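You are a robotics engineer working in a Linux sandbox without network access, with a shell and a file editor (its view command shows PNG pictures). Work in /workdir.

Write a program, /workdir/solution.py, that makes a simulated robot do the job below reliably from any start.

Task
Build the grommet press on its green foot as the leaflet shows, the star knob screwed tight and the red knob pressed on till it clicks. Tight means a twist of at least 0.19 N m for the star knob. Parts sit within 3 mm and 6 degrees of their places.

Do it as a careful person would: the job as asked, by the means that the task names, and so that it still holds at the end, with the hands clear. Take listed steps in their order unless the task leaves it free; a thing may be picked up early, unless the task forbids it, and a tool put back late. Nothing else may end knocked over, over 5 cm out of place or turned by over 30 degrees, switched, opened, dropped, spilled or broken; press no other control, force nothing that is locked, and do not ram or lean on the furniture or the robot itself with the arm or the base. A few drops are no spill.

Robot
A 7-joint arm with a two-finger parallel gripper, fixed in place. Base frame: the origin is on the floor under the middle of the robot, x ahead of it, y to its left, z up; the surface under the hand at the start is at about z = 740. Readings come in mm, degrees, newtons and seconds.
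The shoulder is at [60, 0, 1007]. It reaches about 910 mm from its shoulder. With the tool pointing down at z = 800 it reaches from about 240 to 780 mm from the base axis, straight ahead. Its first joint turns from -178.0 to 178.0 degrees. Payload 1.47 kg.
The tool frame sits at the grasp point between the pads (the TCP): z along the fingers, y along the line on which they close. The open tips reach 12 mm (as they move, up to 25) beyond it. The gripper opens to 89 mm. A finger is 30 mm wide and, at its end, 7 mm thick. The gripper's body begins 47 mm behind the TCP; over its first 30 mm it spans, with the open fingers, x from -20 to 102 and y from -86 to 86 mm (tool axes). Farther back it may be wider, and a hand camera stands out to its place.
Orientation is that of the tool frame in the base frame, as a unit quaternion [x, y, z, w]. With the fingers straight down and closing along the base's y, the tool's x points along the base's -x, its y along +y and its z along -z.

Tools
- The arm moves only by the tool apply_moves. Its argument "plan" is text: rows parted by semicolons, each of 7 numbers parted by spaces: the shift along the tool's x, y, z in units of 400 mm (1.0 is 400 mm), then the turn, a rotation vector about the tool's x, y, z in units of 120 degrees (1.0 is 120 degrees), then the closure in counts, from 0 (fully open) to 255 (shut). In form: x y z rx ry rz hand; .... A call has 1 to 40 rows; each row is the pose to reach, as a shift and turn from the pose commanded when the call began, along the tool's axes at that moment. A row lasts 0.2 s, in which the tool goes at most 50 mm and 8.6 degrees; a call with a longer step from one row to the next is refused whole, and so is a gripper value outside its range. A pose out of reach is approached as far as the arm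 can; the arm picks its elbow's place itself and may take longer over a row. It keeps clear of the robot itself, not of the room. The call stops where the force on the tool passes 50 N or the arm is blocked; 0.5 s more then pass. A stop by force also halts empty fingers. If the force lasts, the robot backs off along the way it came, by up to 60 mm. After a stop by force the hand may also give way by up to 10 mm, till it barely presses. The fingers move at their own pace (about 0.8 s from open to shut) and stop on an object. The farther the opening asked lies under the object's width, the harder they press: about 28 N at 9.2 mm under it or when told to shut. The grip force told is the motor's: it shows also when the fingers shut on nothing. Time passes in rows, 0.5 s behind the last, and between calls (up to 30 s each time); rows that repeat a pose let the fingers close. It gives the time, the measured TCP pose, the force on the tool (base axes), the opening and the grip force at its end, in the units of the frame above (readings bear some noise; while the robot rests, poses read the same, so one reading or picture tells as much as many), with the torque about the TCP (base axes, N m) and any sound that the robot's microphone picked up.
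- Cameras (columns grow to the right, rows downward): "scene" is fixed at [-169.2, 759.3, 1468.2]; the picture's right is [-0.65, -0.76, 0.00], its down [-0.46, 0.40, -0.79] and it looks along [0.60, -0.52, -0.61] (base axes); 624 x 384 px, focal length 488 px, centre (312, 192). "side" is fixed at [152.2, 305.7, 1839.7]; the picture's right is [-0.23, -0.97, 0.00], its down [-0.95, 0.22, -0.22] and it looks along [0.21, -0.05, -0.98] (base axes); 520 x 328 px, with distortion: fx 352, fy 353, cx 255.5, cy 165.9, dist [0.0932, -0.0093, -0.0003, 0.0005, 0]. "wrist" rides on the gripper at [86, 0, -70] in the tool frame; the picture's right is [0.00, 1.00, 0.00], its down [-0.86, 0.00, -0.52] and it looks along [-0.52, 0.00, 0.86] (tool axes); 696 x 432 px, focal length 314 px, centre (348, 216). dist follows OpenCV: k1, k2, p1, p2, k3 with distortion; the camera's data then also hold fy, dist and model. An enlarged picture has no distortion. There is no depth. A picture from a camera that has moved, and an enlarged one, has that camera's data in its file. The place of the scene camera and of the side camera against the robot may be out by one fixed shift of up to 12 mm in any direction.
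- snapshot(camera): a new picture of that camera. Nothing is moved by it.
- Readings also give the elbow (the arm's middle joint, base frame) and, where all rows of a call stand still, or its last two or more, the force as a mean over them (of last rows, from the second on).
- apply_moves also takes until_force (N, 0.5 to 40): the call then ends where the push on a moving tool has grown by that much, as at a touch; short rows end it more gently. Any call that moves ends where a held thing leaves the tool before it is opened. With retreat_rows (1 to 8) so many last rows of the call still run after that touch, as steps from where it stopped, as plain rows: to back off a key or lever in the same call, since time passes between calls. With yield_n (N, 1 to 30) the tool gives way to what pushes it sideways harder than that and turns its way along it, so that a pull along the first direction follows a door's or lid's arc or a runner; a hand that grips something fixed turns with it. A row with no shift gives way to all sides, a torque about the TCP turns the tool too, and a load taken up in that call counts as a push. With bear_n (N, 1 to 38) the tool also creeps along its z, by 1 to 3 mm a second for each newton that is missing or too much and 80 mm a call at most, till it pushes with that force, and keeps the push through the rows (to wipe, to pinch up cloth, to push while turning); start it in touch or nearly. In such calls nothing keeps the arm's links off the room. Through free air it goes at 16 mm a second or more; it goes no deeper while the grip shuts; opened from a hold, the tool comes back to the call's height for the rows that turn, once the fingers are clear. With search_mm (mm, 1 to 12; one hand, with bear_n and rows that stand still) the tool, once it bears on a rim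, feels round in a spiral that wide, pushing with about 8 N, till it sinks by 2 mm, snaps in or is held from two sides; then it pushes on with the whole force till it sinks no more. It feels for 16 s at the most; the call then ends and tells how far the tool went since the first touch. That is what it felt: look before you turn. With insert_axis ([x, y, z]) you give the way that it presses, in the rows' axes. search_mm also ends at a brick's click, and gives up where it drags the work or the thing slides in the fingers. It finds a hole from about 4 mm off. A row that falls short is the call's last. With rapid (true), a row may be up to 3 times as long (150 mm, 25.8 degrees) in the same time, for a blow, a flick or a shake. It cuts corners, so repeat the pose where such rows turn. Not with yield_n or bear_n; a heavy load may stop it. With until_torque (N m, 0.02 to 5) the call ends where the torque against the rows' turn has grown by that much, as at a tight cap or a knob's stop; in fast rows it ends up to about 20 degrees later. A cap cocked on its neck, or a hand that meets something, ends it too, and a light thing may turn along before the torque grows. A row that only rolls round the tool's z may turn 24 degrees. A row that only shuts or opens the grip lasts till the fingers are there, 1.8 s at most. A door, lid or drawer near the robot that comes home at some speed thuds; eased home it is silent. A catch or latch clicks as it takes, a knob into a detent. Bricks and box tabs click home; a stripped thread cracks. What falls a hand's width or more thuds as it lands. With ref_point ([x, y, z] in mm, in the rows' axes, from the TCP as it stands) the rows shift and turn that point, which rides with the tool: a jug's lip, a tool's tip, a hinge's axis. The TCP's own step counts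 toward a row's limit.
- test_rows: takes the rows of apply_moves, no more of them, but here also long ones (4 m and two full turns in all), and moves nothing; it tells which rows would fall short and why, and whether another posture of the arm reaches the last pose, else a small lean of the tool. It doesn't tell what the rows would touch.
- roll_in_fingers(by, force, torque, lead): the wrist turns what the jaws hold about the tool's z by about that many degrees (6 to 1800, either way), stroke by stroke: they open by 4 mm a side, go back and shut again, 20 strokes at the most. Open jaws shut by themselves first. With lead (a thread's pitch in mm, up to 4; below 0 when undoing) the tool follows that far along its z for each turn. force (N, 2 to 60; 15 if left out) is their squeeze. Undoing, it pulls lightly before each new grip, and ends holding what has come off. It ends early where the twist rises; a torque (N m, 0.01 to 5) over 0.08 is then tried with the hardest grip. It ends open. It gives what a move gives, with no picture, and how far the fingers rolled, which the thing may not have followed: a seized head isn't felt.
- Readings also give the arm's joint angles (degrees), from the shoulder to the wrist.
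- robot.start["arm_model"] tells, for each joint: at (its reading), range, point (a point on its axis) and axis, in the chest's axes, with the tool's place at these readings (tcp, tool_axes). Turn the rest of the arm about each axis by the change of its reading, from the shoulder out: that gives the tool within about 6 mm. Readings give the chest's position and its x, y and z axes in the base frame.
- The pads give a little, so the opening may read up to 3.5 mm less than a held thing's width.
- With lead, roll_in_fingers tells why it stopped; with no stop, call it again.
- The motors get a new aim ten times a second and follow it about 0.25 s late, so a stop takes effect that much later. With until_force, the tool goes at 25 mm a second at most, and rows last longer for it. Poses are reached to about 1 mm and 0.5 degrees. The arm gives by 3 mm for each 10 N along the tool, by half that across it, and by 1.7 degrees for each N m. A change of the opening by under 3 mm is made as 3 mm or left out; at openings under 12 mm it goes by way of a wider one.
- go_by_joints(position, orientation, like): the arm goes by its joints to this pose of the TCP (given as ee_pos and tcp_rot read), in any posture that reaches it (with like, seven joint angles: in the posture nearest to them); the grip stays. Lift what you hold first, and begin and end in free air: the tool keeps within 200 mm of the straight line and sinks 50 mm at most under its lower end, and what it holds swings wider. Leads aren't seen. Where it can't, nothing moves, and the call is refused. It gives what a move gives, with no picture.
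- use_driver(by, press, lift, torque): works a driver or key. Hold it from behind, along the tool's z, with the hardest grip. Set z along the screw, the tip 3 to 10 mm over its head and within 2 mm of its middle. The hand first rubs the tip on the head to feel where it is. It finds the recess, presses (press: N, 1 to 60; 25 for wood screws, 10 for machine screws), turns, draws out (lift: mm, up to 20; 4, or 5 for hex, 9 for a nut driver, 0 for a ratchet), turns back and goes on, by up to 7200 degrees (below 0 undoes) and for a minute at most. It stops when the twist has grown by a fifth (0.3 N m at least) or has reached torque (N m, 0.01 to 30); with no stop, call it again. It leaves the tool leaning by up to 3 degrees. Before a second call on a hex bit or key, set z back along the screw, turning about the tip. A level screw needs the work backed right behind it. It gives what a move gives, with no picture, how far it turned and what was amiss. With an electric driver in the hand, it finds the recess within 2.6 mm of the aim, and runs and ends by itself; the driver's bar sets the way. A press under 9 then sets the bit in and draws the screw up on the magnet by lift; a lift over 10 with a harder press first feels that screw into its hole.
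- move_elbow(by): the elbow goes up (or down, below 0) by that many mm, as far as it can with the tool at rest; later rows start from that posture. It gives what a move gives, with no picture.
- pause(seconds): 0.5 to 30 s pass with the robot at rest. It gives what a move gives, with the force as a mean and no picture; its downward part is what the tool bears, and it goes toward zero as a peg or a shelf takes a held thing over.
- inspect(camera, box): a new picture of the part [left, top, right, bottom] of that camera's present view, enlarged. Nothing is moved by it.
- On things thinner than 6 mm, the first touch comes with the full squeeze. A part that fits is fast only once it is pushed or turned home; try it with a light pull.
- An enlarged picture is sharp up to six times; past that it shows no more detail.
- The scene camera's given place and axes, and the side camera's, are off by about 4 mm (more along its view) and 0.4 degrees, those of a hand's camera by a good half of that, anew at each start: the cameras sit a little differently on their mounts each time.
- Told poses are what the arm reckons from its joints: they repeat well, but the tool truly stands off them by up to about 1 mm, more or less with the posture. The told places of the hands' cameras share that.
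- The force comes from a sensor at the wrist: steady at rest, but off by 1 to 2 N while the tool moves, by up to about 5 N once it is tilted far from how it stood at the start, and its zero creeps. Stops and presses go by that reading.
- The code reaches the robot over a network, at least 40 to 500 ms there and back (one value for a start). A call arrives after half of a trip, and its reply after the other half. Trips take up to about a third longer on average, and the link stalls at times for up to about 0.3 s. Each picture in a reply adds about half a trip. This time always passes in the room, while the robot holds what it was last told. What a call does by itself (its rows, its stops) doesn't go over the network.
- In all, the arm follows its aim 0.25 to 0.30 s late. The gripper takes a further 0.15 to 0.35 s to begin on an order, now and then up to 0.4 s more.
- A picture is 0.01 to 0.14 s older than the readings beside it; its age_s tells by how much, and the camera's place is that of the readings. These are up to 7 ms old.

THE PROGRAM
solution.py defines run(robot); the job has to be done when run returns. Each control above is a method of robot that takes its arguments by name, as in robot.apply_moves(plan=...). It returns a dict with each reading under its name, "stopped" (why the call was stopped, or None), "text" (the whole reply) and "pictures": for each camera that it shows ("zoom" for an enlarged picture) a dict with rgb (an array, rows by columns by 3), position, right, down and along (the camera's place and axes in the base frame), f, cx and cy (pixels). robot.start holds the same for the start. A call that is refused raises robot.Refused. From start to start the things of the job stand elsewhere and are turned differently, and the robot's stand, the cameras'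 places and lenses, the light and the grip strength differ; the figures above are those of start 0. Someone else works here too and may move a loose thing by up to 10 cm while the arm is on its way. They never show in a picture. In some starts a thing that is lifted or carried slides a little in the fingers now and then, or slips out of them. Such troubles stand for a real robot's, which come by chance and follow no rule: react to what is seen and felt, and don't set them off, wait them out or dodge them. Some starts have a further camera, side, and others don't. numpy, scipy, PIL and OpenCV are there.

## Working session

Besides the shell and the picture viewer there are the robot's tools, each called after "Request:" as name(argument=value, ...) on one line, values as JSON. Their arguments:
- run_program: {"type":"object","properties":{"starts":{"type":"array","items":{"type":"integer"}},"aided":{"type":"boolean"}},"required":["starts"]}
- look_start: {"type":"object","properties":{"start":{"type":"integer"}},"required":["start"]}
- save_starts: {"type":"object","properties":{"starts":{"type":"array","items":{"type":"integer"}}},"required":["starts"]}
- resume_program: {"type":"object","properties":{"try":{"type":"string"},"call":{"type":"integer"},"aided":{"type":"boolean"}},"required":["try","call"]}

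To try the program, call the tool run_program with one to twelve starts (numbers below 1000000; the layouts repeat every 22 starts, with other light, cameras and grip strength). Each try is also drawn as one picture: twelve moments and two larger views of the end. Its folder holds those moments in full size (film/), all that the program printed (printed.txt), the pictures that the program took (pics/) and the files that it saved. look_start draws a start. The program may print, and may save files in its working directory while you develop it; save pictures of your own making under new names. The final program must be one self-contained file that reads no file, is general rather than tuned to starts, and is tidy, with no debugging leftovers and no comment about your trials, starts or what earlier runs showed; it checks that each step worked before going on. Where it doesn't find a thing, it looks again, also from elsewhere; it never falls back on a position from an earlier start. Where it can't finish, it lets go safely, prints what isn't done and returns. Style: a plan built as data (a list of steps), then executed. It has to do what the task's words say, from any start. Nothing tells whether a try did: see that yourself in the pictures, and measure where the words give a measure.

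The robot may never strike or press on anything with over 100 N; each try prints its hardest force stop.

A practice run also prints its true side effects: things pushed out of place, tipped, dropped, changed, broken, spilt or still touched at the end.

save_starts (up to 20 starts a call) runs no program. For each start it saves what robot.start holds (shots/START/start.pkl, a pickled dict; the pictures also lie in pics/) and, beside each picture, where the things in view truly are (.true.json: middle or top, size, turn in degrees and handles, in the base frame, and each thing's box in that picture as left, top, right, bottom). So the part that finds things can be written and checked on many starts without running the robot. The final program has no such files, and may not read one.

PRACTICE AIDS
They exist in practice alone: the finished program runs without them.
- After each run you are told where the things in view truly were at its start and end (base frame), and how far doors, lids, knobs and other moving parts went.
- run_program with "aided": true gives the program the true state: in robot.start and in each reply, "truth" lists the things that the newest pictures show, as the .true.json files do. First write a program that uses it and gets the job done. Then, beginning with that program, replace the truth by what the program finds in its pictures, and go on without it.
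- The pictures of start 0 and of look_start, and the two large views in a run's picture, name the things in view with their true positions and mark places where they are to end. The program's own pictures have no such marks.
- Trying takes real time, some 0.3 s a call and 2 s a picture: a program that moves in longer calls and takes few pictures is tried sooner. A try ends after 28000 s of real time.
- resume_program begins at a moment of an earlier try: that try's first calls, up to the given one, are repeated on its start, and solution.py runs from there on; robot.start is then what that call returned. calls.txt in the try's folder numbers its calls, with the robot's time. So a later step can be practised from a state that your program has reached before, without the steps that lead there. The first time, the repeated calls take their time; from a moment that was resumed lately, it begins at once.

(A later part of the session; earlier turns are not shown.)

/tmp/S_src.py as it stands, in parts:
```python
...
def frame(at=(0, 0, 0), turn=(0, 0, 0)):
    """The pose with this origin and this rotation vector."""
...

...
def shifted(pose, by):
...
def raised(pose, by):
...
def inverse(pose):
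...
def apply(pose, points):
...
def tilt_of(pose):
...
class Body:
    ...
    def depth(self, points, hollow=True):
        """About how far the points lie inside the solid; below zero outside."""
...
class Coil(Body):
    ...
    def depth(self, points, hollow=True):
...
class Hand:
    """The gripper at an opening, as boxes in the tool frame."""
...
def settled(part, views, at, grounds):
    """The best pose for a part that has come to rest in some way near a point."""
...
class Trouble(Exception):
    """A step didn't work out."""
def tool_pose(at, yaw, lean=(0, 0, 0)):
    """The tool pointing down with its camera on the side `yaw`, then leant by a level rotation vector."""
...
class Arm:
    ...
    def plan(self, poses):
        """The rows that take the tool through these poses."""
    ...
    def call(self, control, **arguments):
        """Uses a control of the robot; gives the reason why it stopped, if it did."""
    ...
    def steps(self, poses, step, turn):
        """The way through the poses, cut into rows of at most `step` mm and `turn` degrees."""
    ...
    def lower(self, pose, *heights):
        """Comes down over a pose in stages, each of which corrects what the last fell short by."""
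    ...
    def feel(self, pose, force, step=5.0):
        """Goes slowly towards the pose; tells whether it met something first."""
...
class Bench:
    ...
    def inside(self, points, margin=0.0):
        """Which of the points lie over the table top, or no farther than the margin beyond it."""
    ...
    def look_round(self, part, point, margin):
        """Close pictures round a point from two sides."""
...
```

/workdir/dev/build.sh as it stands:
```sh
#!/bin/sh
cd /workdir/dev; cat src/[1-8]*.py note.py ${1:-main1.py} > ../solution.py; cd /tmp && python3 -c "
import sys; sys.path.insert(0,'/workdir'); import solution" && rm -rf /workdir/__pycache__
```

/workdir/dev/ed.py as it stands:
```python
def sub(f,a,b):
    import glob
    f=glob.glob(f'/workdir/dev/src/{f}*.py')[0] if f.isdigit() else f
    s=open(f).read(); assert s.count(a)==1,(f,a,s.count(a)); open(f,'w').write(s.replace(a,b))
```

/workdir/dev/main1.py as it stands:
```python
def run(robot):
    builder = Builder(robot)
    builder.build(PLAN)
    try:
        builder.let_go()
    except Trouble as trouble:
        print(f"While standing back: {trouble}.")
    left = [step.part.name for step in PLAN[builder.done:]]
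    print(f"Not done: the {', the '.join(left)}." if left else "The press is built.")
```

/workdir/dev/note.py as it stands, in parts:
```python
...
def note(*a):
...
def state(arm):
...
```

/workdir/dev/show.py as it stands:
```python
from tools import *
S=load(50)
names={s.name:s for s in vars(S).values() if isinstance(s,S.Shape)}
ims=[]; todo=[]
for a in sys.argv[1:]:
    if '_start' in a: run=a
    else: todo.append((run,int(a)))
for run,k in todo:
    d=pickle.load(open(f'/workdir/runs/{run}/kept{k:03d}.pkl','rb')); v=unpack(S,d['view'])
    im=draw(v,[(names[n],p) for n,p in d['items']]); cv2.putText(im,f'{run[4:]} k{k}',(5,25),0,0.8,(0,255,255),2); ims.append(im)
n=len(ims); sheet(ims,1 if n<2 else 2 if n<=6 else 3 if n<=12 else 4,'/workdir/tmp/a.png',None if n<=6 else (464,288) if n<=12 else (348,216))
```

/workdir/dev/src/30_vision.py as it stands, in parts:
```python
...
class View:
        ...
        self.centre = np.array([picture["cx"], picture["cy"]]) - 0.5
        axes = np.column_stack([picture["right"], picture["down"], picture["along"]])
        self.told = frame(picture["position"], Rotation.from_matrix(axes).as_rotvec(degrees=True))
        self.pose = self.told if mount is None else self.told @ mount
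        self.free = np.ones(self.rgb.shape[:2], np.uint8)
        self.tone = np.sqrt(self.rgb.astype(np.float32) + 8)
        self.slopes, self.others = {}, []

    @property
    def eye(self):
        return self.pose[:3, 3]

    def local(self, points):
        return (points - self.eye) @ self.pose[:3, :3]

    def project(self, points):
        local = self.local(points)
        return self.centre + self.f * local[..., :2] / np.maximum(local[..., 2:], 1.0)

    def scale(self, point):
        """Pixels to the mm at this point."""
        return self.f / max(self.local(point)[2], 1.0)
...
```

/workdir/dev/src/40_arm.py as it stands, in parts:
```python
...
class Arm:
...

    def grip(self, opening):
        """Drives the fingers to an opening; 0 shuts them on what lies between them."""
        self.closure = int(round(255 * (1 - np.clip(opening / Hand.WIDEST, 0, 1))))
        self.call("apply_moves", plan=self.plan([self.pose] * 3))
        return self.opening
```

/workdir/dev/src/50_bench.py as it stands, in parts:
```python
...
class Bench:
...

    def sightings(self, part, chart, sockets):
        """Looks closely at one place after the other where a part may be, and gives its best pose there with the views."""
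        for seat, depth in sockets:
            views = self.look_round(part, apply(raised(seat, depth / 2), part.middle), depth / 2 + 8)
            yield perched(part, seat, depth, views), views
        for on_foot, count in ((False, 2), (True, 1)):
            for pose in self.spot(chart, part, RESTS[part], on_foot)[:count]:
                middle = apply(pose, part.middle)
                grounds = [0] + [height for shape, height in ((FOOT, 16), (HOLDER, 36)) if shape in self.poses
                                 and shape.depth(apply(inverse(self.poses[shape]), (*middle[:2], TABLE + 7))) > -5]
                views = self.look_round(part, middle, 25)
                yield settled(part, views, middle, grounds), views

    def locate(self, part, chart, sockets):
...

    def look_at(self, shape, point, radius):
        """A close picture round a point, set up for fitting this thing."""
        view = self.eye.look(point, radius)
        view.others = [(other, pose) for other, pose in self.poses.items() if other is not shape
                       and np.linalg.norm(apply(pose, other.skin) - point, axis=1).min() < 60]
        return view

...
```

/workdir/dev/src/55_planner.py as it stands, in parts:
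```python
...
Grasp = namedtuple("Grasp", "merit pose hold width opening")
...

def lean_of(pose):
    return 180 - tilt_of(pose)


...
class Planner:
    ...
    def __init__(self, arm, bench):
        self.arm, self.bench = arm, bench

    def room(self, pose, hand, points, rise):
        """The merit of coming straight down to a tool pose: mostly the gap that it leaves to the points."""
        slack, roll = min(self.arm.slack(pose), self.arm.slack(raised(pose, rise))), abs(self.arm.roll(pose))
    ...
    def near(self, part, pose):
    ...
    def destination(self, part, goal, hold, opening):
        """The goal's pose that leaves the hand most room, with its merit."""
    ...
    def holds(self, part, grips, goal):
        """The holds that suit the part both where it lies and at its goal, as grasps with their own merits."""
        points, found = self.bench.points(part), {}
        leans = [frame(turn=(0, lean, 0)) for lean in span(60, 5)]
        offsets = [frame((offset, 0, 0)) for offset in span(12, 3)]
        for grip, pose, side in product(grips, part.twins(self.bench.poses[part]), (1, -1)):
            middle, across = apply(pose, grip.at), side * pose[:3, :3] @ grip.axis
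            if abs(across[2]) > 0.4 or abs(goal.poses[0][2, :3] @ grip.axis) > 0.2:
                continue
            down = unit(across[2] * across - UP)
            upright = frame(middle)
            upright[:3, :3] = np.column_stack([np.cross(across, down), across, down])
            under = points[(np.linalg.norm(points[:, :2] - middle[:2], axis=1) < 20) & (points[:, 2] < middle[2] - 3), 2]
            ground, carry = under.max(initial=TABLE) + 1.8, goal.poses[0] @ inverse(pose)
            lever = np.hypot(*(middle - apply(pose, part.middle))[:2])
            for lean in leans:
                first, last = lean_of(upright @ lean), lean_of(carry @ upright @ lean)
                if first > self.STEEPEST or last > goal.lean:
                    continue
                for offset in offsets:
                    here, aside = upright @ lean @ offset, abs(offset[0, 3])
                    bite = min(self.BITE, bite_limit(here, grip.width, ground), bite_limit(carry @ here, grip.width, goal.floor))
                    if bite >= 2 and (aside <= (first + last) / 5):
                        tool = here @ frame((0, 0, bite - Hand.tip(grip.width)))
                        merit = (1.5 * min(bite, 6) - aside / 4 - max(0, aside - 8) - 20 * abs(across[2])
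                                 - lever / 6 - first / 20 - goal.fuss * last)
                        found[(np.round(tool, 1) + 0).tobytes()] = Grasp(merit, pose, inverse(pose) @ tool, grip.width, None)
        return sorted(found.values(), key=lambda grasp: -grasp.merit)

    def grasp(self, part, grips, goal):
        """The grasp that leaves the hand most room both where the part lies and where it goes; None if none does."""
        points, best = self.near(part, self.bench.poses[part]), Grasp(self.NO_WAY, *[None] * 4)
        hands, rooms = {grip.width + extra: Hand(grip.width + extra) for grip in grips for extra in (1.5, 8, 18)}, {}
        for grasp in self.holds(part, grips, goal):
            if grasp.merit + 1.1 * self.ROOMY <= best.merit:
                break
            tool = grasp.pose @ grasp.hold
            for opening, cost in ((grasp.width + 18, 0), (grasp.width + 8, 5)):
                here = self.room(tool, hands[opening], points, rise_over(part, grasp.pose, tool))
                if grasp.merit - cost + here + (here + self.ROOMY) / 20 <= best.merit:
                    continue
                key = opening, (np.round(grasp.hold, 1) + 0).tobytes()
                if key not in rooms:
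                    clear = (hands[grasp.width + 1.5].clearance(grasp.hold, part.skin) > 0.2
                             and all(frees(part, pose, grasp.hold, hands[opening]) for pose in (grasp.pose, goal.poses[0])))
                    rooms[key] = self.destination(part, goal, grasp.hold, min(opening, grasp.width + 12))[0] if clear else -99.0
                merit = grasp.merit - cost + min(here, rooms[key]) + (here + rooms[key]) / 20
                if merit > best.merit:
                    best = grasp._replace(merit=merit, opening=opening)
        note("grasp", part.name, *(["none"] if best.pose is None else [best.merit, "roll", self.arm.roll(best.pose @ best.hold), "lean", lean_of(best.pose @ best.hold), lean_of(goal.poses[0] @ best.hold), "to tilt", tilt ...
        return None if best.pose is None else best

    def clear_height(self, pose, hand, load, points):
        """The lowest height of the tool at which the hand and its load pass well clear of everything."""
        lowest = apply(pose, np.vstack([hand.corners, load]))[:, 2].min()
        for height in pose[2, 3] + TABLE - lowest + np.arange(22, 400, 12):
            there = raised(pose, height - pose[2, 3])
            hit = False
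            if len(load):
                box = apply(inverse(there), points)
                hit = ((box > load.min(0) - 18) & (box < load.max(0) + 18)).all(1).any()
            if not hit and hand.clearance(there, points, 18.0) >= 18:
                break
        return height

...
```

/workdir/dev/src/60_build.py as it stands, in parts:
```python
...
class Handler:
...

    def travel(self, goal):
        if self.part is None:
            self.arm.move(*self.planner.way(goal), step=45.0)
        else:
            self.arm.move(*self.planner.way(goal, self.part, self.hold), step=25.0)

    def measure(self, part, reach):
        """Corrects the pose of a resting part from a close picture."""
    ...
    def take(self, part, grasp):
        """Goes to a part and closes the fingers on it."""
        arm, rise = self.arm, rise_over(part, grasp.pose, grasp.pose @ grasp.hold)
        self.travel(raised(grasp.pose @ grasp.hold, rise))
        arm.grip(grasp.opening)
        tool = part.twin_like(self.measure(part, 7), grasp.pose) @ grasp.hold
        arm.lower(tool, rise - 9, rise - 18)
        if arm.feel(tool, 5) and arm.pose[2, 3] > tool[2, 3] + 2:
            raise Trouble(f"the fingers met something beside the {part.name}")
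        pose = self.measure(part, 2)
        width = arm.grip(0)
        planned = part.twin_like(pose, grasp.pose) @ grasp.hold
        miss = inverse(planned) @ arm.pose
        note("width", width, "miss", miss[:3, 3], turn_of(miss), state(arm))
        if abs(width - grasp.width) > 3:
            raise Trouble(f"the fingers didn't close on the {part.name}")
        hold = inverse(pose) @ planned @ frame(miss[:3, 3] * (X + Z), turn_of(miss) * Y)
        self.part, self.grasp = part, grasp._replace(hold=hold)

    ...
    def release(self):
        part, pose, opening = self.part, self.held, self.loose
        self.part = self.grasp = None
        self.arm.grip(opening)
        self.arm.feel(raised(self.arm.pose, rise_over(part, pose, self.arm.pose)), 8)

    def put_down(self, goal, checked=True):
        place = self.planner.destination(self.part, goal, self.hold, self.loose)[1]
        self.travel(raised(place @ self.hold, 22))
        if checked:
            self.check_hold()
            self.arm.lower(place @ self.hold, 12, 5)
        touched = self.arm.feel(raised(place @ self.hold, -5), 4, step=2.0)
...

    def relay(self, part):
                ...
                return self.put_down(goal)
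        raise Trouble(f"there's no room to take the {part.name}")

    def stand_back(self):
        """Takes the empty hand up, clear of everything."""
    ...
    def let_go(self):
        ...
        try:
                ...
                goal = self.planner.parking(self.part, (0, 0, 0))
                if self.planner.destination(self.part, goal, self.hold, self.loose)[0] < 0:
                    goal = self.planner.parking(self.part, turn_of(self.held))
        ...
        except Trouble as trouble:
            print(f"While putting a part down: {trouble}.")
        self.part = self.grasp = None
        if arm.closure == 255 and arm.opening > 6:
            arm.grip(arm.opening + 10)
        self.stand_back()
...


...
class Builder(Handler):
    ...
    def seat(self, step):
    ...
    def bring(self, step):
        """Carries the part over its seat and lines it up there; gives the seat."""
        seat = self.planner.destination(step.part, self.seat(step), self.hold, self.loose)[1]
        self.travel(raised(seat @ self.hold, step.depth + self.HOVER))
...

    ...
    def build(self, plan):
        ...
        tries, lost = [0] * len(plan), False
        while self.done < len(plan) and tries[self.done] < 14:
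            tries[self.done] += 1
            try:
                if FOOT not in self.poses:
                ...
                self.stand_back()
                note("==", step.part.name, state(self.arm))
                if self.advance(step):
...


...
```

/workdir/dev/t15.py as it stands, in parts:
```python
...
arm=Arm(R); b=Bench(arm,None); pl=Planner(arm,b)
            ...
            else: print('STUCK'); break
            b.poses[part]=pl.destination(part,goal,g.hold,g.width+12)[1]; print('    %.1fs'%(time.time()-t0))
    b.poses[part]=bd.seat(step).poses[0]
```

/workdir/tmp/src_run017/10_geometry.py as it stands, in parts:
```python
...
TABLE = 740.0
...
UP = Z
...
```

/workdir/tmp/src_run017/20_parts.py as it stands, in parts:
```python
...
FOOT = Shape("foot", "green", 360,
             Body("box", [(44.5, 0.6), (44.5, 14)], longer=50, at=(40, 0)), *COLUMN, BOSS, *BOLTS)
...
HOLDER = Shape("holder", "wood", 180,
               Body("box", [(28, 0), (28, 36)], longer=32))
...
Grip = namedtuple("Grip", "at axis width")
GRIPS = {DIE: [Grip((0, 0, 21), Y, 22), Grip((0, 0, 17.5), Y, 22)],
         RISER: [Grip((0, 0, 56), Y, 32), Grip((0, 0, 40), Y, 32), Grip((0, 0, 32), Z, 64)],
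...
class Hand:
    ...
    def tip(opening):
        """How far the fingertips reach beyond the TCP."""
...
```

View /workdir/tmp/a.png

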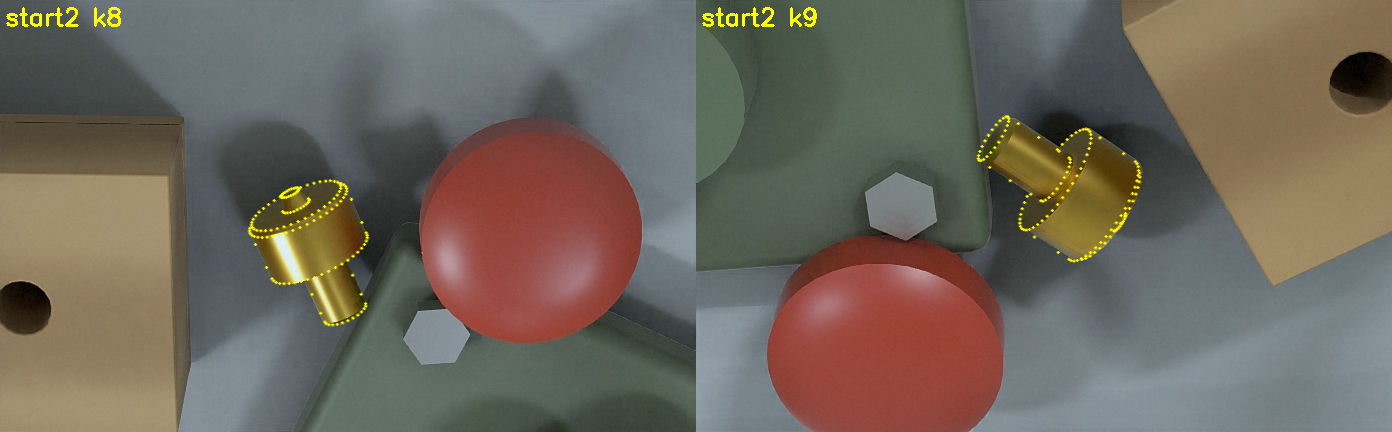

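```bash
cd /workdir/dev; python3 - <<'E'
from ed import sub
sub('20','''DIE: [Grip((0, 0, 21), Y, 22), Grip((0, 0, 17.5), Y, 22)],''','''DIE: [Grip((0, 0, 21), Y, 22), Grip((0, 0, 17.5), Y, 22), Grip((0, 0, 14.5), Z, 29)],''')
sub('55','''        self.arm, self.bench = arm, bench

''','''        self.arm, self.bench = arm, bench
        self.failed = []

''')
sub('55','''                    if bite >= 2 and (aside <= (first + last) / 5):
''','''                    if bite >= 2 and aside <= max(first + last, goal.lean - 10) / 5:
''')
sub('55','''                                 - lever / 6 - first / 20 - goal.fuss * last)
                        found[(np.round(tool, 1) + 0).tobytes()] = Grasp(merit, pose, inverse(pose) @ tool, grip.width, None)
        return sorted(found.values(), key=lambda grasp: -grasp.merit)
''','''                                 - lever / 6 - first / 20 - goal.fuss * last
                                 - 6 * sum(alike(tool, other) for other in self.failed))
                        found.append((Grasp(merit, pose, inverse(pose) @ tool, grip.width, None), tool))
        best = {key_of(tool): grasp for grasp, tool in sorted(found, key=lambda find: find[0].merit)}
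        return sorted(best.values(), key=lambda grasp: -grasp.merit)
''')
sub('55','''        points, found = self.bench.points(part), {}
''','''        points, found = self.bench.points(part), []
''')
sub('55','''                key = opening, (np.round(grasp.hold, 1) + 0).tobytes()
''','''                key = opening, key_of(grasp.hold)
''')
sub('55','''self.destination(part, goal, grasp.hold, min(opening, grasp.width + 12))[0]''','''self.destination(part, goal, grasp.hold, opening)[0]''')
sub('55','''def lean_of(pose):
''','''def key_of(pose):
    return (np.round(pose, 1) + 0).tobytes()


def alike(pose, other):
    return np.abs(pose - other)[:3, :3].max() < 0.2 and np.abs(pose - other)[:3, 3].max() < 6


def lean_of(pose):
''')
sub('55','''    def clear_height(self, pose, hand, load, points):
''','''    def stroke(self, part):
        """The two tool poses between which shut fingertips on a part's top draw it best into the open."""
        pose, hand, options = self.bench.poses[part], Hand(0), []
        skin, points = apply(pose, part.skin), self.near(part, pose)
        crown = skin[skin[:, 2] > skin[:, 2].max() - 0.5].mean(0) + Hand.tip(0) * UP
        for heading, ahead in product(range(0, 360, 15), (0, 3, 6, 9)):
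            way, far = frame(turn=(0, 0, heading))[:3, 0], 2 * (13 - ahead)
            gaps = np.array([self.bench.gaps(skin + gone * way, part) for gone in np.linspace(0, far, 5)])
            if (gaps < np.minimum(gaps[0], 0) - 0.5).any() or not self.bench.inside(crown + far * way, -25):
                continue
            gain = np.sqrt(np.clip(gaps, 0, 35) + 2).sum(1)
            for yaw in (heading, heading + 180):
                ends = [tool_pose(crown + (ahead + gone) * way, yaw) for gone in (0, far)]
                room = min(self.room(end, hand, points, 50) for end in ends)
                if room > self.NO_WAY:
                    options.append((gain[-1] - gain[0] + room / 8, ends))
        note("stroke", len(options), max([option[0] for option in options] or [0]))
        if not options:
            raise Trouble(f"there's no room to take the {part.name}")
        return max(options, key=lambda option: option[0])[1]

    def clear_height(self, pose, hand, load, points):
''')
sub('50','''    def look_at(self, shape, point, radius):
''','''    def gaps(self, points, but):
        """About how far the points keep from each of the things but one."""
        return [-shape.depth(apply(inverse(pose), points), hollow=False).max()
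                for shape, pose in self.poses.items() if shape is not but]

    def look_at(self, shape, point, radius):
''')
sub('60','''    @property
    def loose(self):
        """The opening that lets the part go."""
        return min(self.grasp.opening, self.grasp.width + 12)

''','')
sub('60','part, pose, opening = self.part, self.held, self.loose','part, pose, opening = self.part, self.held, self.grasp.opening')
sub('60','''        place = self.planner.destination(self.part, goal, self.hold, self.loose)[1]
''','''        place = self.destination(goal)[1]
''')
sub('60','''self.planner.destination(self.part, goal, self.hold, self.loose)[0] < 0''','''self.destination(goal)[0] < 0''')
sub('60','''self.planner.destination(step.part, self.seat(step), self.hold, self.loose)[1]''','''self.destination(self.seat(step))[1]''')
sub('60','''    def travel(self, goal):
''','''    def destination(self, goal):
        return self.planner.destination(self.part, goal, self.hold, self.grasp.opening)

    def travel(self, goal):
''')
sub('60','''        arm.lower(tool, rise - 9, rise - 18)
''','''        self.planner.failed.append(tool)
        arm.lower(tool, rise - 9, rise - 18)
''')
sub('60','''        hold = inverse(pose) @ planned @ frame(''','''        self.planner.failed.pop()
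        hold = inverse(pose) @ planned @ frame(''')
sub('60','''        raise Trouble(f"there's no room to take the {part.name}")

''','''        return self.drag(part)

    def drag(self, part):
        """Draws a part that is hemmed in some way into the open, and sees where it has come to lie."""
        arm, (start, end) = self.arm, self.planner.stroke(part)
        shift = (end - start)[:3, 3]
        self.travel(raised(start, 50))
        arm.grip(0)
        self.measure(part, 5)
        arm.lower(start, 25, 14, 6)
        if arm.feel(raised(start, -7), 2.5, step=1.0):
            note("drag", (arm.pose - start)[:3, 3], shift, state(arm))
            arm.wipe(shift)
            note("dragged", (arm.pose - start)[:3, 3], state(arm), arm.reading["stopped"])
        arm.feel(raised(arm.pose, 40), 12, step=2.0)
        middle = apply(self.poses.pop(part), part.middle) + 0.75 * shift
        self.poses[part] = settled(part, self.bench.look_round(part, middle, 25), middle, self.bench.grounds(middle))
        note("lies", apply(self.poses[part], part.middle) - middle + 0.75 * shift, tilt_of(self.poses[part]))

''')
sub('50','''                grounds = [0] + [height for shape, height in ((FOOT, 16), (HOLDER, 36)) if shape in self.poses
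                                 and shape.depth(apply(inverse(self.poses[shape]), (*middle[:2], TABLE + 7))) > -5]
                views = self.look_round(part, middle, 25)
                yield settled(part, views, middle, grounds), views
''','''                views = self.look_round(part, middle, 25)
                yield settled(part, views, middle, self.grounds(middle)), views
''')
sub('50','''    def sightings(self, part, chart, sockets):
''','''    def grounds(self, point):
        """The heights over the table of what a part near this point may rest on."""
        return [0] + [height for shape, height in ((FOOT, 16), (HOLDER, 36)) if shape in self.poses
                      and shape.depth(apply(inverse(self.poses[shape]), (*point[:2], TABLE + 7))) > -5]

    def sightings(self, part, chart, sockets):
''')
sub('40','''    def grip(self, opening):
''','''    def wipe(self, shift):
        """Moves sideways while it bears down lightly."""
        self.call("apply_moves", plan=self.plan(self.steps([shifted(self.pose, shift)], 2.0, 2.0)), bear_n=4)

    def grip(self, opening):
''')
sub('60','''            print(f"While putting a part down: {trouble}.")
''','''            print(f"While putting a part down: {trouble}.")
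            if self.part is not None and arm.grip(0) > 6:
                arm.feel(raised(arm.pose, -195), 4)
''')
sub('60','''            tries[self.done] += 1
''','''            tries[self.done] += 1 if plan[self.done].part in self.poses else 3
''')
sub('60','tries[self.done] < 14','tries[self.done] < 18')
sub('60','''note("==", step.part.name, state(self.arm))''','''note("==", step.part.name, state(self.arm), dump(self.poses))''')
open('note.py','a').write('''DUMPS = []
def dump(poses):
    DUMPS.append({s.name: p.copy() for s, p in poses.items()}); pickle.dump(DUMPS, open('poses.pkl', 'wb')); return 'p%d' % (len(DUMPS) - 1)
''')
E
sed -i 's/g.width+12/g.opening/' t15.py; ./build.sh main1.py; time timeout 570 python3 t15.py die riser star > ../tmp/o1.txt 2>&1 & 
cd /workdir/dev; timeout 560 python3 t15.py head spring ram red > ../tmp/o2.txt 2>&1; wait; cut -c1-150 ../tmp/o1.txt ../tmp/o2.txt; grep -n "DROP" ../runs/018_start4/log.txt; sed -n '33,56p' ../runs/018_start4/calls.txt
```

```text
die (0, 0, 0)
    grasp die 25.2 roll 3.2 lean 0.0 0.0 to tilt 0.0 hold [ 0.   0.  41.1] width 22 40 slack 265.9
die (0, 65, 0)
    grasp die none
    grasp die 22.2 roll 55.8 lean 15.0 50.0 to tilt 0.0 hold [14.9  0.  30. ] width 22 40 slack 230.5
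    0.2s
    grasp die 25.2 roll -5.1 lean 0.0 0.0 to tilt 0.0 hold [ 0.   0.  41.1] width 22 40 slack 260.1
die (0, 90, 0)
    grasp die none
    grasp die 15.8 roll 49.8 lean 30.0 60.0 to tilt 0.0 hold [20.6 -0.  29.4] width 22 40 slack 187.0
    0.2s
    grasp die 25.2 roll -5.1 lean 0.0 0.0 to tilt 0.0 hold [ 0.   0.  41.1] width 22 40 slack 260.1
die (0, 159, 0)
    grasp die none
    grasp die none
    grasp die none
    grasp die 18.5 roll 57.3 lean 10.0 59.0 to tilt 90.0 hold [-17.9   0.    5.2] width 22 40 slack 239.5
    0.6s
    grasp die none
    grasp die 17.1 roll -119.4 lean 55.0 35.0 to tilt 0.0 hold [18.3  0.  31.5] width 22 40 slack 181.5
    0.2s
    grasp die 25.2 roll -2.4 lean 0.0 0.0 to tilt 0.0 hold [-0.   0.  41.1] width 22 40 slack 249.0
die (0, 180, 0)
    grasp die none
    grasp die none
    grasp die none
    grasp die none
    grasp die 25.3 roll 2.9 lean 10.0 11.0 to tilt 159.0 hold [-3.2  0.  -0.7] width 22 40 slack 220.4
    1.3s
    grasp die none
    grasp die none
    grasp die none
    grasp die 15.2 roll -31.5 lean 20.0 49.0 to tilt 90.0 hold [-19.5   0.    4.2] width 22 40 slack 185.5
    0.7s
    grasp die none
    grasp die 17.2 roll 109.1 lean 55.0 35.0 to tilt 0.0 hold [18.3 -0.  31.5] width 22 40 slack 238.2
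    0.2s
    grasp die 25.2 roll 4.0 lean 0.0 0.0 to tilt 0.0 hold [ 0.  -0.  41.1] width 22 40 slack 254.4
riser (0, 0, 0)
    grasp riser 13.8 roll -26.8 lean 0.0 0.0 to tilt 0.0 hold [-0.  -0.  72.8] width 32 50 slack 264.4
riser (0, 90, 0)
    grasp riser none
    grasp riser 20.3 roll 48.1 lean 35.0 55.0 to tilt 0.0 hold [-15.    0.   50.5] width 32 50 slack 170.8
    0.1s
    grasp riser 13.8 roll -33.9 lean 0.0 0.0 to tilt 0.0 hold [ 0.   0.  72.8] width 32 50 slack 252.4
star knob (0, 0, 0)
    grasp star knob 26.5 roll 3.2 lean 0.0 0.0 to tilt 0.0 hold [ 0.   0.  30.5] width 37.5 55.5 slack 265.9
star knob (50, 0, 0)
    grasp star knob none
    grasp star knob 23.5 roll -20.2 lean 35.0 15.0 to tilt 0.0 hold [ 0.   4.1 29.2] width 42.6 60.6 slack 116.2
    0.3s
    grasp star knob 26.5 roll 22.0 lean 0.0 0.0 to tilt 0.0 hold [ 0.  -0.  30.5] width 37.5 55.5 slack 263.2
star knob (90, 0, 0)
    grasp star knob none
    grasp star knob 19.9 roll -20.0 lean 35.0 55.0 to tilt 0.0 hold [ 0.  11.2 28.5] width 42.6 60.6 slack 110.6
    0.4s
    grasp star knob 26.5 roll -8.0 lean 0.0 0.0 to tilt 0.0 hold [ 0.   0.  30.5] width 37.5 55.5 slack 263.2
star knob (180, 0, 0)
    grasp star knob none
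    grasp star knob none
    grasp star knob none
    grasp star knob 16.9 roll 118.8 lean 60.0 30.0 to tilt 90.0 hold [ 0.  11.7 -3.2] width 42.6 60.6 slack 187.3
    0.5s
    grasp star knob none
    grasp star knob 19.7 roll 82.5 lean 60.0 30.0 to tilt 0.0 hold [ 0.   8.1 31. ] width 42.6 60.6 slack 173.9
    0.3s
    grasp star knob 26.5 roll 22.0 lean 0.0 0.0 to tilt 0.0 hold [ 0.   0.  30.5] width 37.5 55.5 slack 263.2
head (0, 0, 0)
    grasp head 26.0 roll 63.1 lean 0.0 0.0 to tilt 0.0 hold [41.   0.  31.3] width 22 40 slack 266.4
head (0, -90, 0)
    grasp head none
    grasp head 21.2 roll -87.3 lean 60.0 30.0 to tilt 0.0 hold [88.   0.  30.9] width 36 54 slack 217.6
    0.3s
    grasp head 25.9 roll 55.0 lean 0.0 0.0 to tilt 0.0 hold [41.  -0.  31.3] width 22 40 slack 261.1
head (90, 0, 0)
    grasp head none
    grasp head none
    grasp head 21.0 roll -131.4 lean 35.0 55.0 to tilt 90.0 hold [50.1 13.  17. ] width 34 52 slack 178.4
    0.3s
    grasp head none
    grasp head 21.2 roll 60.0 lean 60.0 30.0 to tilt 0.0 hold [88.   0.  30.9] width 36 54 slack 205.5
    0.2s
    grasp head 25.9 roll 59.1 lean 0.0 0.0 to tilt 0.0 hold [41.   0.  31.3] width 22 40 slack 263.5
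head (-90, 0, 0)
    grasp head none
    grasp head none
    grasp head 21.0 roll -131.1 lean 35.0 55.0 to tilt 90.0 hold [ 50.1 -13.   17. ] width 34 52 slack 174.7
    0.3s
    grasp head none
    grasp head 21.3 roll -64.5 lean 60.0 30.0 to tilt 0.0 hold [88.   0.  30.9] width 36 54 slack 214.4
    0.2s
    grasp head 25.9 roll 56.2 lean 0.0 0.0 to tilt 0.0 hold [41.   0.  31.3] width 22 40 slack 251.8
head (0, 183.5, 0)
    grasp head none
    grasp head none
    grasp head 15.2 roll 84.9 lean 30.0 56.5 to tilt 90.0 hold [87.   0.   6.5] width 36 54 slack 218.5
    0.7s
    grasp head none
    grasp head 21.2 roll 86.1 lean 60.0 30.0 to tilt 0.0 hold [88.   0.  30.9] width 36 54 slack 254.5
    0.2s
    grasp head 25.9 roll 56.5 lean 0.0 0.0 to tilt 0.0 hold [41.   0.  31.3] width 22 40 slack 229.5
spring (0, 0, 0)
    grasp spring 26.6 roll 3.2 lean 0.0 0.0 to tilt 0.0 hold [ 0.   0.  33.4] width 20.6 38.6 slack 265.9
spring (0, 90, 0)
    grasp spring none
    grasp spring 14.8 roll 49.9 lean 30.0 60.0 to tilt 0.0 hold [21.4  0.  28.9] width 20.6 38.6 slack 187.7
    0.2s
    grasp spring 26.6 roll -5.1 lean 0.0 0.0 to tilt 0.0 hold [ 0.   0.  33.4] width 20.6 38.6 slack 260.4
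ram (0, 0, 0)
    grasp ram 21.1 roll 3.2 lean 0.0 0.0 to tilt 0.0 hold [ 0.   0.  98.2] width 24 42 slack 260.1
ram (0, 86.5, 0)
    grasp ram none
    grasp ram 17.9 roll 51.0 lean 30.0 56.5 to tilt 0.0 hold [21.3  0.  53.3] width 14 32 slack 196.1
    0.2s
    grasp ram 21.1 roll -1.1 lean 0.0 0.0 to tilt 0.0 hold [ 0.   0.  98.2] width 24 42 slack 261.9
red knob (0, 0, 0)
    grasp red knob 26.6 roll 3.2 lean 0.0 0.0 to tilt 0.0 hold [ 0.   0.  32.7] width 44 62 slack 265.9
red knob (0, 58, 0)
    grasp red knob 16.5 roll -133.9 lean 45.0 13.0 to tilt 0.0 hold [ 2.6 -0.  32.4] width 44 62 slack 147.7
red knob (0, 90, 0)
    grasp red knob none
    grasp red knob 21.2 roll 47.2 lean 40.0 50.0 to tilt 0.0 hold [11.8  0.  28.9] width 44 62 slack 161.4
    0.4s
    grasp red knob 26.6 roll -3.9 lean 0.0 0.0 to tilt 0.0 hold [-0.   0.  32.7] width 44 62 slack 252.4
red knob (0, 180, 0)
    grasp red knob none
    grasp red knob none
    grasp red knob none
    grasp red knob 20.1 roll 90.8 lean 55.0 35.0 to tilt 90.0 hold [-9.7  0.   4.9] width 44 62 slack 218.4
    5.3s
    grasp red knob none
    grasp red knob 20.0 roll -112.1 lean 30.0 60.0 to tilt 0.0 hold [14.   0.  27.1] width 44 62 slack 196.9
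    0.6s
    grasp red knob 26.6 roll 6.0 lean 0.0 0.0 to tilt 0.0 hold [ 0.   0.  32.7] width 44 62 slack 249.0
14:DROP die 6 8 [97.65  7.14 58.01]
33 57.4 s apply_moves
34 57.4 s snapshot
35 78.4 s apply_moves
36 80.4 s apply_moves
37 82.6 s apply_moves
38 82.7 s inspect
39 83.9 s apply_moves
40 84.9 s apply_moves
41 86.3 s apply_moves
42 86.4 s inspect
43 88.4 s apply_moves
44 90.0 s apply_moves
45 92.9 s apply_moves
46 95.5 s apply_moves
47 97.1 s apply_moves
48 98.3 s apply_moves
49 100.3 s apply_moves
50 102.2 s apply_moves
51 104.2 s apply_moves
52 105.5 s apply_moves
53 111.5 s apply_moves
54 111.6 s snapshot
55 112.7 s apply_moves
56 117.9 s apply_moves
real	0m7.038s
user	0m6.907s
sys	0m0.044s
```

Request:
resume_program(try="018_start2", call=52, aided=true)

```text
start 2: the program ran to its end; ended at 1063 s after 394 calls; force stops 0; side effects: none; picture: runs/019_start2/film.png
truly, at the start (base frame, mm): brass die middle [612.0, -132.0, 776.0], turned -110.0 degrees; square riser middle [294.0, -248.0, 772.0], turned -59.0 degrees; press head middle [453.0, -375.0, 759.0], turned 39.0 degrees; return spring middle [546.0, -17.0, 755.0], turned 91.0 degrees; steel ram middle [633.0, -75.0, 796.0], turned -110.0 degrees; star knob middle [269.0, -425.0, 752.0], turned -74.0 degrees; palm knob middle [589.0, -230.0, 757.0], turned -171.0 degrees; leaflet middle [658.0, -373.0, 873.0], turned -135.0 degrees; light switch rocker middle [767.0, -413.0, 1193.0], turned to 7.0 degrees (shut -7.0, open 7.0)
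truly, at the end (base frame, mm): brass die middle [524.0, -212.0, 772.0], turned 63.0 degrees; square riser middle [467.0, -269.0, 788.0], turned -45.0 degrees; press head middle [495.0, -241.0, 839.0], turned -136.0 degrees; return spring middle [525.0, -213.0, 868.0], turned 60.0 degrees; steel ram middle [524.0, -213.0, 852.0], turned -135.0 degrees; star knob middle [467.0, -269.0, 866.0], turned -14.0 degrees; palm knob middle [525.0, -213.0, 906.0], turned 41.0 degrees; leaflet middle [658.0, -373.0, 873.0], turned -135.0 degrees; die holder middle [623.0, -103.0, 758.0], turned -110.0 degrees; light switch rocker middle [767.0, -413.0, 1193.0], turned to 7.0 degrees (shut -7.0, open 7.0)
truly, parts that move: light switch rocker turns from -7 (shut) to 7 (open) degrees: 7 at the start, 7 to 7 on the way, 7 at the end
Trouble: the die isn't where it was seen.
Trouble: the die isn't where it was seen.
The die is fitted.
The riser is fitted.
The head is fitted.
The star knob is fitted.
The spring is fitted.
The ram is fitted.
The red knob is fitted.
The press is built.
```

```bash
cd /workdir/dev; cut -c1-250 ../runs/019_start2/log.txt | head -70
```

```text
foot [0.78 0.41]
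calibrate [ 467.27 -268.93  740.  ] 45.12 [0.75 0.78 0.81 0.76]
finds holder [1.53 0.98 0.79] [[ 623.28 -102.47  758.  ]]
finds red knob [1.52 0.74 0.61] [[ 589.6 -229.7  756.5]]
finds head [1.45 0.75 0.68] [[ 453.25 -374.5   759.5 ] [ 509.35 -375.91  759.5 ] [ 432.32 -393.9   759.5 ]]
finds riser [1.58 0.73 0.68] [[ 294.51 -248.08  772.  ] [ 270.42 -422.24  772.  ] [950.97 107.89 772.  ]]
finds star knob [1.57 0.89 0.59] [[ 269.5  -425.29  752.  ] [953.29 101.58 752.  ] [873.44 167.05 752.  ]]
finds spring [1.19 0.56 0.48] [[546.63 -15.89 755.  ] [ 591.82 -198.87  755.  ] [666.43 -89.07 755.  ]]
== die t=170 at [ 330.4 -220.5 1078.9] F [0.2 0.2 0.3] T [-0.02  0.03  0.  ] op 88.7 gf 0 j [-30 -25  -7 123  -3  82 154] p0
grasp die 25.11 roll 52.92 lean 0.00 0.00 to tilt 0.00 hold [ 0.    0.   41.15] width 22 40 slack 154.88
measure die [ 617.69 -124.24  762.  ] -110.36 moved [ 4.85  6.36 -0.  ] score 0.15 k0
TROUBLE the die isn't where it was seen t=193 at [ 613.1 -131.2  838.6] F [ 0.01  0.14 -0.02] T [-0.03 -0.02 -0.01] op 40.1 gf 0 j [-16  27   4 103  -2  50 -52]
sighting die [ 524.42 -211.53  772.5 ] tilt 0.01 score 0.07 [k1 k2]
sighting die [ 612.83 -131.31  775.5 ] tilt 0.00 score 0.07 [k3 k4]
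sighting die [633.02 -74.37 774.  ] tilt 0.01 score 0.26 [k5 k6]
finds die [1.40 1.39 1.20 1.10] [[ 595.76 -185.31  750.91] [ 570.59 -189.99  754.32]]
sighting die [ 594.8  -186.7   751.02] tilt 90.14 score 0.71 [k7 k8]
== die t=265 at [ 520.7 -200.8  974.5] F [-0.4  0.1  0.3] T [-0.01 -0.05  0.  ] op 88.7 gf 0 j [-31   6   7 109   0  65 146] p1
grasp die none
grasp die none
grasp die none
grasp die none
grasp die none
grasp die none
stroke 28 3.26
measure die [ 580.87 -187.56  751.11] -176.43 moved [ 0.55 -0.14  0.05] score 0.64 k9
drag [-0.13  0.3  -0.44] [25.11 -6.73  0.  ] t=286 at [ 598.7 -186.2  786. ] F [0.2 0.  0. ] T [0.   0.01 0.  ] op 0.0 gf 23 j [-42  36  26 103 -21  46  10]
dragged [25.47 -7.3  -0.74] t=289 at [ 624.3 -193.8  785.7] F [-1.8  0.3  5. ] T [0.   0.06 0.  ] op 0.0 gf 22 j [-40  40  25  96 -21  49   9] None
lies [24.72 -4.77  0.12] 89.89
== die t=317 at [ 466.  -107.9 1079.3] F [0.  0.1 0.1] T [-0.02  0.   -0.01] op 0.0 gf 23 j [-14 -11  -1 110   0  81   0] p2
grasp die none
grasp die none
grasp die none
grasp die 4.88 roll -69.23 lean 0.11 0.00 to tilt 90.00 hold [-15.89   9.    14.5 ] width 29 37 slack 136.63
measure die [ 605.62 -192.28  751.08] -177.28 moved [ 0.04 -0.15 -0.05] score 0.63 k10
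measure die [ 605.61 -192.95  751.14] -176.67 moved [-0.01 -0.67  0.06] score 0.66 k11
width 28.90 miss [-0.61 -0.67  0.76] [ 0.14 -0.    0.49] t=350 at [ 620.3 -182.5  766.2] F [-0.04 -0.07  0.09] T [0. 0. 0.] op 28.9 gf 28 j [-12  38  -7  98   6  44  65]
in hand die [[ 0.01 -0.58 -0.47  0.  ] [ 0.01 -0.57  0.05  0.01] [ 0.71 -0.   -3.3   7.86] [-3.32 -0.61 -3.27 25.26]] [0.70 0.67 0.26 0.68] k12
put down die True [ 0.26 -0.61 -0.31] [ 134.72 -516.38  750.91] t=368 at [ 134.4 -507.4  766.2] F [-0.2  0.5  0.2] T [-0.05 -0.04  0.  ] op 28.9 gf 28 j [-59  28 -23 118  18  37  -4]
== die t=377 at [ 134.4 -507.   970.5] F [-0.2 -0.1 -0.1] T [ 0.01 -0.02  0.  ] op 36.7 gf 0 j [-53   9 -30 107   5  65   5] p3
grasp die none
grasp die 17.14 roll -119.64 lean 55.00 35.00 to tilt 0.00 hold [18.31  0.   31.46] width 22 40 slack 118.81
measure die [ 120.35 -515.    750.95] -179.31 moved [0.13 1.38 0.05] score 0.64 k13
measure die [ 120.42 -515.07  750.95] -179.47 moved [ 0.07 -0.07  0.  ] score 0.64 k14
width 21.80 miss [ 0.29  0.02 -0.51] [ 0.11  0.01 -0.4 ] t=389 at [ 152.3 -514.8  769.5] F [ 0.13  0.08 -0.06] T [0.01 0.05 0.02] op 21.8 gf 28 j [-28  58 -43  94 -14  67 124]
in hand die [[ 0.03 -0.55  0.06  0.04] [ 0.03 -0.55  0.06  0.04] [0.   0.04 0.35 3.88] [-0.59  0.01  0.58  5.06]] [0.70 0.70 0.57 0.58] k15
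put down die True [-0.15 -0.75 -0.05] [ 134.72 -516.38  754.5 ] t=403 at [ 134.2 -536.   771.6] F [-0.1  0.1 -0.8] T [ 0.05 -0.03 -0.03] op 21.8 gf 28 j [-79  60  -9  58  10  98   2]
== die t=412 at [ 132.9 -535.5  970.1] F [-0.1  0.3 -0.3] T [-0.04 -0.01  0.  ] op 39.4 gf 0 j [-70  14 -14 100   4  67   5] p4
grasp die 25.19 roll 6.77 lean 0.00 0.00 to tilt 0.00 hold [ 0.   -0.   41.15] width 22 40 slack 202.64
measure die [ 140.32 -509.46  739.97] 90.00 moved [ 5.6   6.93 -0.03] score 0.13 k16
TROUBLE the die isn't where it was seen t=417 at [ 134.8 -516.6  816.2] F [-0.19  0.41 -0.23] T [-0.06 -0.02  0.  ] op 39.4 gf 0 j [-73  22 -10 116   5  43 -11]
sighting die [ 523.03 -212.94  774.69] tilt 0.00 score 0.07 [k17 k18]
sighting die [ 613.52 -130.56  774.2 ] tilt 0.01 score 0.08 [k19 k20]
sighting die [632.99 -75.03 774.05] tilt 0.01 score 0.20 [k21 k22]
finds die [1.52 1.42 1.40 1.29] [[ 133.11 -468.68  754.5 ]]
sighting die [ 133.48 -467.53  754.56] tilt 179.91 score 0.78 [k23 k24]
== die t=493 at [ 180.6 -526.3  973.7] F [-0.2  0.  -0.2] T [ 0.   -0.03  0.  ] op 88.7 gf 0 j [-96  14  21 100  -6  67 -22] p5
grasp die none
grasp die none
grasp die none
grasp die none
grasp die 25.36 roll -26.42 lean 10.00 10.91 to tilt 159.00 hold [-3.23  0.   -0.65] width 22 40 slack 241.41
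measure die [ 133.51 -468.13  769.  ] 180.00 moved [ 0.02 -0.57 -0.07] score 0.73 k25
measure die [ 133.47 -468.42  769.03] 180.00 moved [-0.04 -0.29  0.04] score 0.66 k26
width 21.80 miss [-0.22  0.18 -0.26] [ 0.28 -0.35 -0.04] t=510 at [ 134.2 -465.   769.9] F [ 0.17  0.05 -0.19] T [0.02 0.02 0.  ] op 21.8 gf 28 j [-92  17  11 136 -20  20  42]
in hand die [[-0.02 -0.76 -0.34 -0.  ] [-0.02 -0.76 -0.34 -0.  ] [-1.48 -0.21  1.71 -3.89] [-0.69 -0.69  0.6  -3.33]] [0.57 0.57 0.63 0.71] k27
put down die True [-0.24  0.07  0.36] [ 134.72 -516.38  754.32] t=518 at [ 128.  -515.9  769.7] F [-0.4  0.5  0.8] T [-0.03 -0.02 -0.02] op 21.8 gf 28 j [-119   32   31  117    8   37  -21]
== die t=528 at [ 127.4 -516.3  970. ] F [-0.1  0.3 -0.3] T [-0.05 -0.03  0.  ] op 39.4 gf 0 j [-112   11   32  105   -6   66   -2] p6
grasp die none
grasp die none
```

```bash
cd /workdir/dev; cut -c1-230 ../runs/019_start2/log.txt | sed -n '71,125p'; python3 show.py 019_start2 12 15 16 27
```

```text
grasp die none
grasp die 18.23 roll -94.04 lean 60.00 9.00 to tilt 90.00 hold [-18.36   0.     5.48] width 22 40 slack 225.74
measure die [ 131.72 -520.56  767.85] -145.95 moved [ 1.5  -1.58 -0.02] score 0.59 k28
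measure die [ 131.56 -520.56  767.82] -145.57 moved [-0.16  0.   -0.03] score 0.56 k29
width 22.10 miss [ 0.3  -0.04  0.28] [-0.37 -0.1   0.44] t=541 at [ 147.7 -511.1  769.4] F [0.41 0.04 0.22] T [ 0.04  0.02 -0.03] op 22.1 gf 28 j [-74  38  17 115 -80  72 148]
in hand die [[-0.01 -0.65  0.11  0.07] [ 0.06 -0.64  0.01  0.03] [ 4.2   0.02 -2.57 -0.01] [11.39  0.04 -4.72 30.31]] [0.54 0.53 0.40 0.39] k30
put down die True [ 0.4  -0.7   0.13] [ 134.72 -516.38  750.91] t=553 at [ 127.4 -522.3  768.9] F [ 0.2  0.  -0.2] T [-0.01  0.    0.  ] op 22.1 gf 28 j [-117   38   36  106  -19   51   78]
== die t=568 at [ 113.5 -416.5 1079.4] F [ 0.1 -0.2  0. ] T [0.04 0.01 0.01] op 39.4 gf 0 j [-82 -11  -1 111   0  81   0] p7
grasp die none
grasp die 17.28 roll -93.03 lean 55.00 35.00 to tilt 0.00 hold [18.31  0.   31.46] width 22 40 slack 229.99
measure die [ 121.95 -523.8   750.93] -147.94 moved [-0.21 -0.16  0.02] score 0.61 k31
measure die [ 121.92 -523.96  750.96] -148.15 moved [-0.03 -0.16  0.03] score 0.63 k32
width 21.80 miss [-0.27  0.27  0.2 ] [ 0.23  0.04 -0.2 ] t=581 at [ 148.5 -506.9  768.7] F [0.14 0.04 0.02] T [-0.01  0.02  0.02] op 21.8 gf 28 j [-66  33   5 119 -77  60 147]
in hand die [[ 0.02 -0.02  0.23 -0.  ] [ 0.04 -0.57  0.2   0.05] [-0.    0.02  0.42  3.88] [-0.6   0.    0.62  5.04]] [0.65 0.74 0.59 0.59] k33
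put down die True [-0.64 -0.45  0.03] [ 134.72 -516.38  754.5 ] t=594 at [ 133.4 -534.8  771.3] F [ 0.   0.2 -0.4] T [ 0.06  0.02 -0.01] op 21.8 gf 27 j [-98  62  26  58 -16  98  15]
== die t=604 at [ 134.1 -534.7  970.1] F [ 0.1 -0.1 -0.3] T [0.01 0.01 0.  ] op 39.4 gf 0 j [-110   15   31  100   -8   68   14] p8
grasp die 25.19 roll 6.77 lean 0.00 0.00 to tilt 0.00 hold [ 0.   -0.   41.15] width 22 40 slack 202.64
measure die [ 134.15 -517.12  740.03] 90.00 moved [-0.57 -0.74  0.03] score 0.76 k34
measure die [ 133.94 -517.19  740.05] 90.00 moved [-0.21 -0.07  0.03] score 0.73 k35
width 21.80 miss [-0.2  -0.01  0.2 ] [-0.16 -0.02  0.05] t=614 at [ 133.9 -517.   781. ] F [ 0.    0.15 -0.06] T [0. 0. 0.] op 21.8 gf 28 j [-109   29   29  116  -21   40    8]
in hand die [[-0.05  0.24 -0.92 -0.14] [-0.05  0.24 -0.92 -0.14] [ 1.31  0.18 -2.79  3.92] [-0.33  0.24 -0.67 -0.08]] [0.85 0.85 0.64 0.85] k36
target foot [0.13 0.03 0.08] -0.03 0.74 k37
inserted [ 0.3   0.25 -0.95] [0.02 0.   0.09] t=630 at [ 523.2 -212.3  799. ] F [-3.6  0.9  7.2] T [ 0.05  0.18 -0.01] op 21.8 gf 28 j [-74  34  52 117 -37  47 -15]  None
seated die [ 0.68  0.61 -2.04] [ 0.04 -0.03  0.  ] 0.86 k38
== riser t=644 at [ 441.8 -175.1 1079.6] F [-0.1 -0.1 -0.4] T [ 0.03 -0.02  0.  ] op 39.4 gf 0 j [-24 -12  -1 111   0  81   0] p9
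grasp riser 13.78 roll -12.69 lean 0.00 0.00 to tilt 0.00 hold [ 0.    0.   72.85] width 32 50 slack 150.28
measure riser [ 294.65 -248.05  739.95] 30.62 moved [ 0.14  0.03 -0.05] score 0.93 k39
measure riser [ 294.33 -247.88  739.94] 30.64 moved [-0.32  0.17 -0.01] score 0.92 k40
width 32.00 miss [ 1.   -0.07 -0.11] [-0.03  0.41 -0.03] t=657 at [ 294.9 -248.7  812.9] F [ 0.27 -0.21 -0.15] T [0.08 0.01 0.  ] op 32.0 gf 28 j [-36  -8 -12 155  -3  33  15]
in hand riser [[-0.02 -0.38  0.23  0.24] [-0.02 -0.38  0.23  0.24] [-0.55 -0.35  0.66 -0.06] [ 1.19 -0.6  -0.83 -0.13]] [0.89 0.89 0.90 0.68] k41
target foot [-0.18  0.08 -0.02] 0.01 0.70 k42
inserted [ 0.55 -0.17 -0.01] [-0.1  -0.2  -0.15] t=672 at [ 467.8 -269.7  828.7] F [-1.5  1.4  5.6] T [-0.14  0.02 -0.04] op 32.0 gf 28 j [-28  15  -6 123   2  42  10]  None
seated riser [ 0.52 -0.29  0.45] [0.12 0.03 0.16] 0.84 k43
== head t=681 at [ 467.6 -270.4  969.6] F [ 0.2 -0.2 -0.4] T [ 0.03  0.02 -0.01] op 50.0 gf 0 j [-27   4  -7 112   1  64  11] p10
grasp head 18.35 roll 82.84 lean 0.00 0.00 to tilt 0.00 hold [41.    0.   31.35] width 22 40 slack 181.82
measure head [ 484.47 -349.48  739.94] -141.04 moved [ 0.24 -0.18 -0.06] score 0.74 k44
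measure head [ 484.51 -349.58  740.01] -141.06 moved [ 0.04 -0.1   0.07] score 0.69 k45
width 22.10 miss [-0.03  0.17  0.66] [-0.08  0.22 -0.07] t=695 at [ 452.7 -375.5  770.7] F [-0.29  0.11 -0.23] T [ 0.02 -0.1   0.02] op 22.1 gf 28 j [-40  30  -4 111   3  39 -85]
in hand head [[ 0.67 -0.58 -0.18  0.02] [ 0.67 -0.58 -0.18  0.02] [ 0.8  -0.52 -0.29 -0.07] [10.15 -0.56  4.27 31.62]] [0.72 0.72 0.72 0.51] k46
target foot [-0.15 -0.03 -0.01] 0.09 0.86 k47
inserted [ 0.01 -0.39 -0.11] [-0.02  0.06 -0.52] t=715 at [ 495.7 -240.4  850.7] F [-1.6  1.1  4. ] T [ 0.04  0.18 -0.07] op 22.1 gf 28 j [-15  14 -15 120   5  46 103]  None
seated head [ 0.42 -0.5  -1.1 ] [-0.03  0.39  0.05] 0.69 k48
== star knob t=724 at [ 495.2 -240.3  970.5] F [ 0.  -0.4 -0.7] T [ 0.05  0.   -0.01] op 40.5 gf 0 j [-14   5 -16 110   1  64 105] p11
grasp star knob 26.50 roll -9.94 lean 0.00 0.00 to tilt 0.00 hold [ 0.    0.   30.54] width 37.50 55.50 slack 250.66
measure star knob [ 269.4  -425.42  740.02] 46.45 moved [-0.1  -0.13  0.02] score 0.80 k49
measure star knob [ 269.56 -425.31  740.08] 46.45 moved [0.16 0.11 0.06] score 0.79 k50
width 36.00 miss [-0.04 -0.26  0.11] [0.3  0.21 0.03] t=737 at [ 269.8 -425.2  770.5] F [-0.04  0.19 -0.37] T [-0.02  0.    0.  ] op 36.0 gf 28 j [-38  22 -25 128  17  33  -2]
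in hand star knob [[ 0.    0.38 -0.96  0.03] [-0.22  0.37 -0.36 -0.35] [-1.41  0.23  0.68  0.06] [-1.21  0.42  0.51 -0.01]] [0.67 0.76 0.75 0.76] k51
target foot [-0.06 -0.11  0.03] 0.05 0.67 k52
inserted [-0.57 -0.69 14.39] [-0.01  0.31  0.02] t=750 at [ 467.7 -268.8  899.2] F [-0.9 -0.3 -0.4] T [ 0.08 -0.04 -0.01] op 36.0 gf 28 j [-21   8 -13 120   2  52 -20] stopped in row 4: the force on the tool  None
inserted [-0.6  -0.75 14.39] [-0.12  0.35  0.02] t=751 at [ 467.7 -268.8  899.2] F [-0.4  0.2 -0.4] T [ 0.    0.   -0.01] op 36.0 gf 28 j [-21   8 -13 120   2  52 -20] stopped in row 2: the force on the tool  None
groped [-0.16  0.22  8.99] stopped in row 3: it sank and bears again, or is held from two sides; the commanded pose is now the measured one
inserted [-0.16  0.22  8.99] [-0.06  0.2   0.02] t=754 at [ 466.7 -268.7  893.8] F [-2.8  1.6  7.1] T [ 0.09  0.17 -0.01] op 36.0 gf 28 j [-21   8 -13 120   2  51 -20]  None
screw t=822 at [ 466.2 -268.   890.6] F [ 0.37 -0.08 -0.71] T [-0.01  0.01 -0.01] op 54.4 gf 0 j [ -6  10 -28 120   5  52 158] {'stopped': None, 'fingers rolled': 1080.0, 'strokes': 7}
screw t=887 at [ 466.5 -268.8  887.9] F [ 0.17 -0.25 -0.29] T [0.02 0.02 0.  ] op 54.4 gf 0 j [ -5  10 -30 120   6  51 157] {'stopped': None, 'fingers rolled': 900.0, 'strokes': 6}
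```

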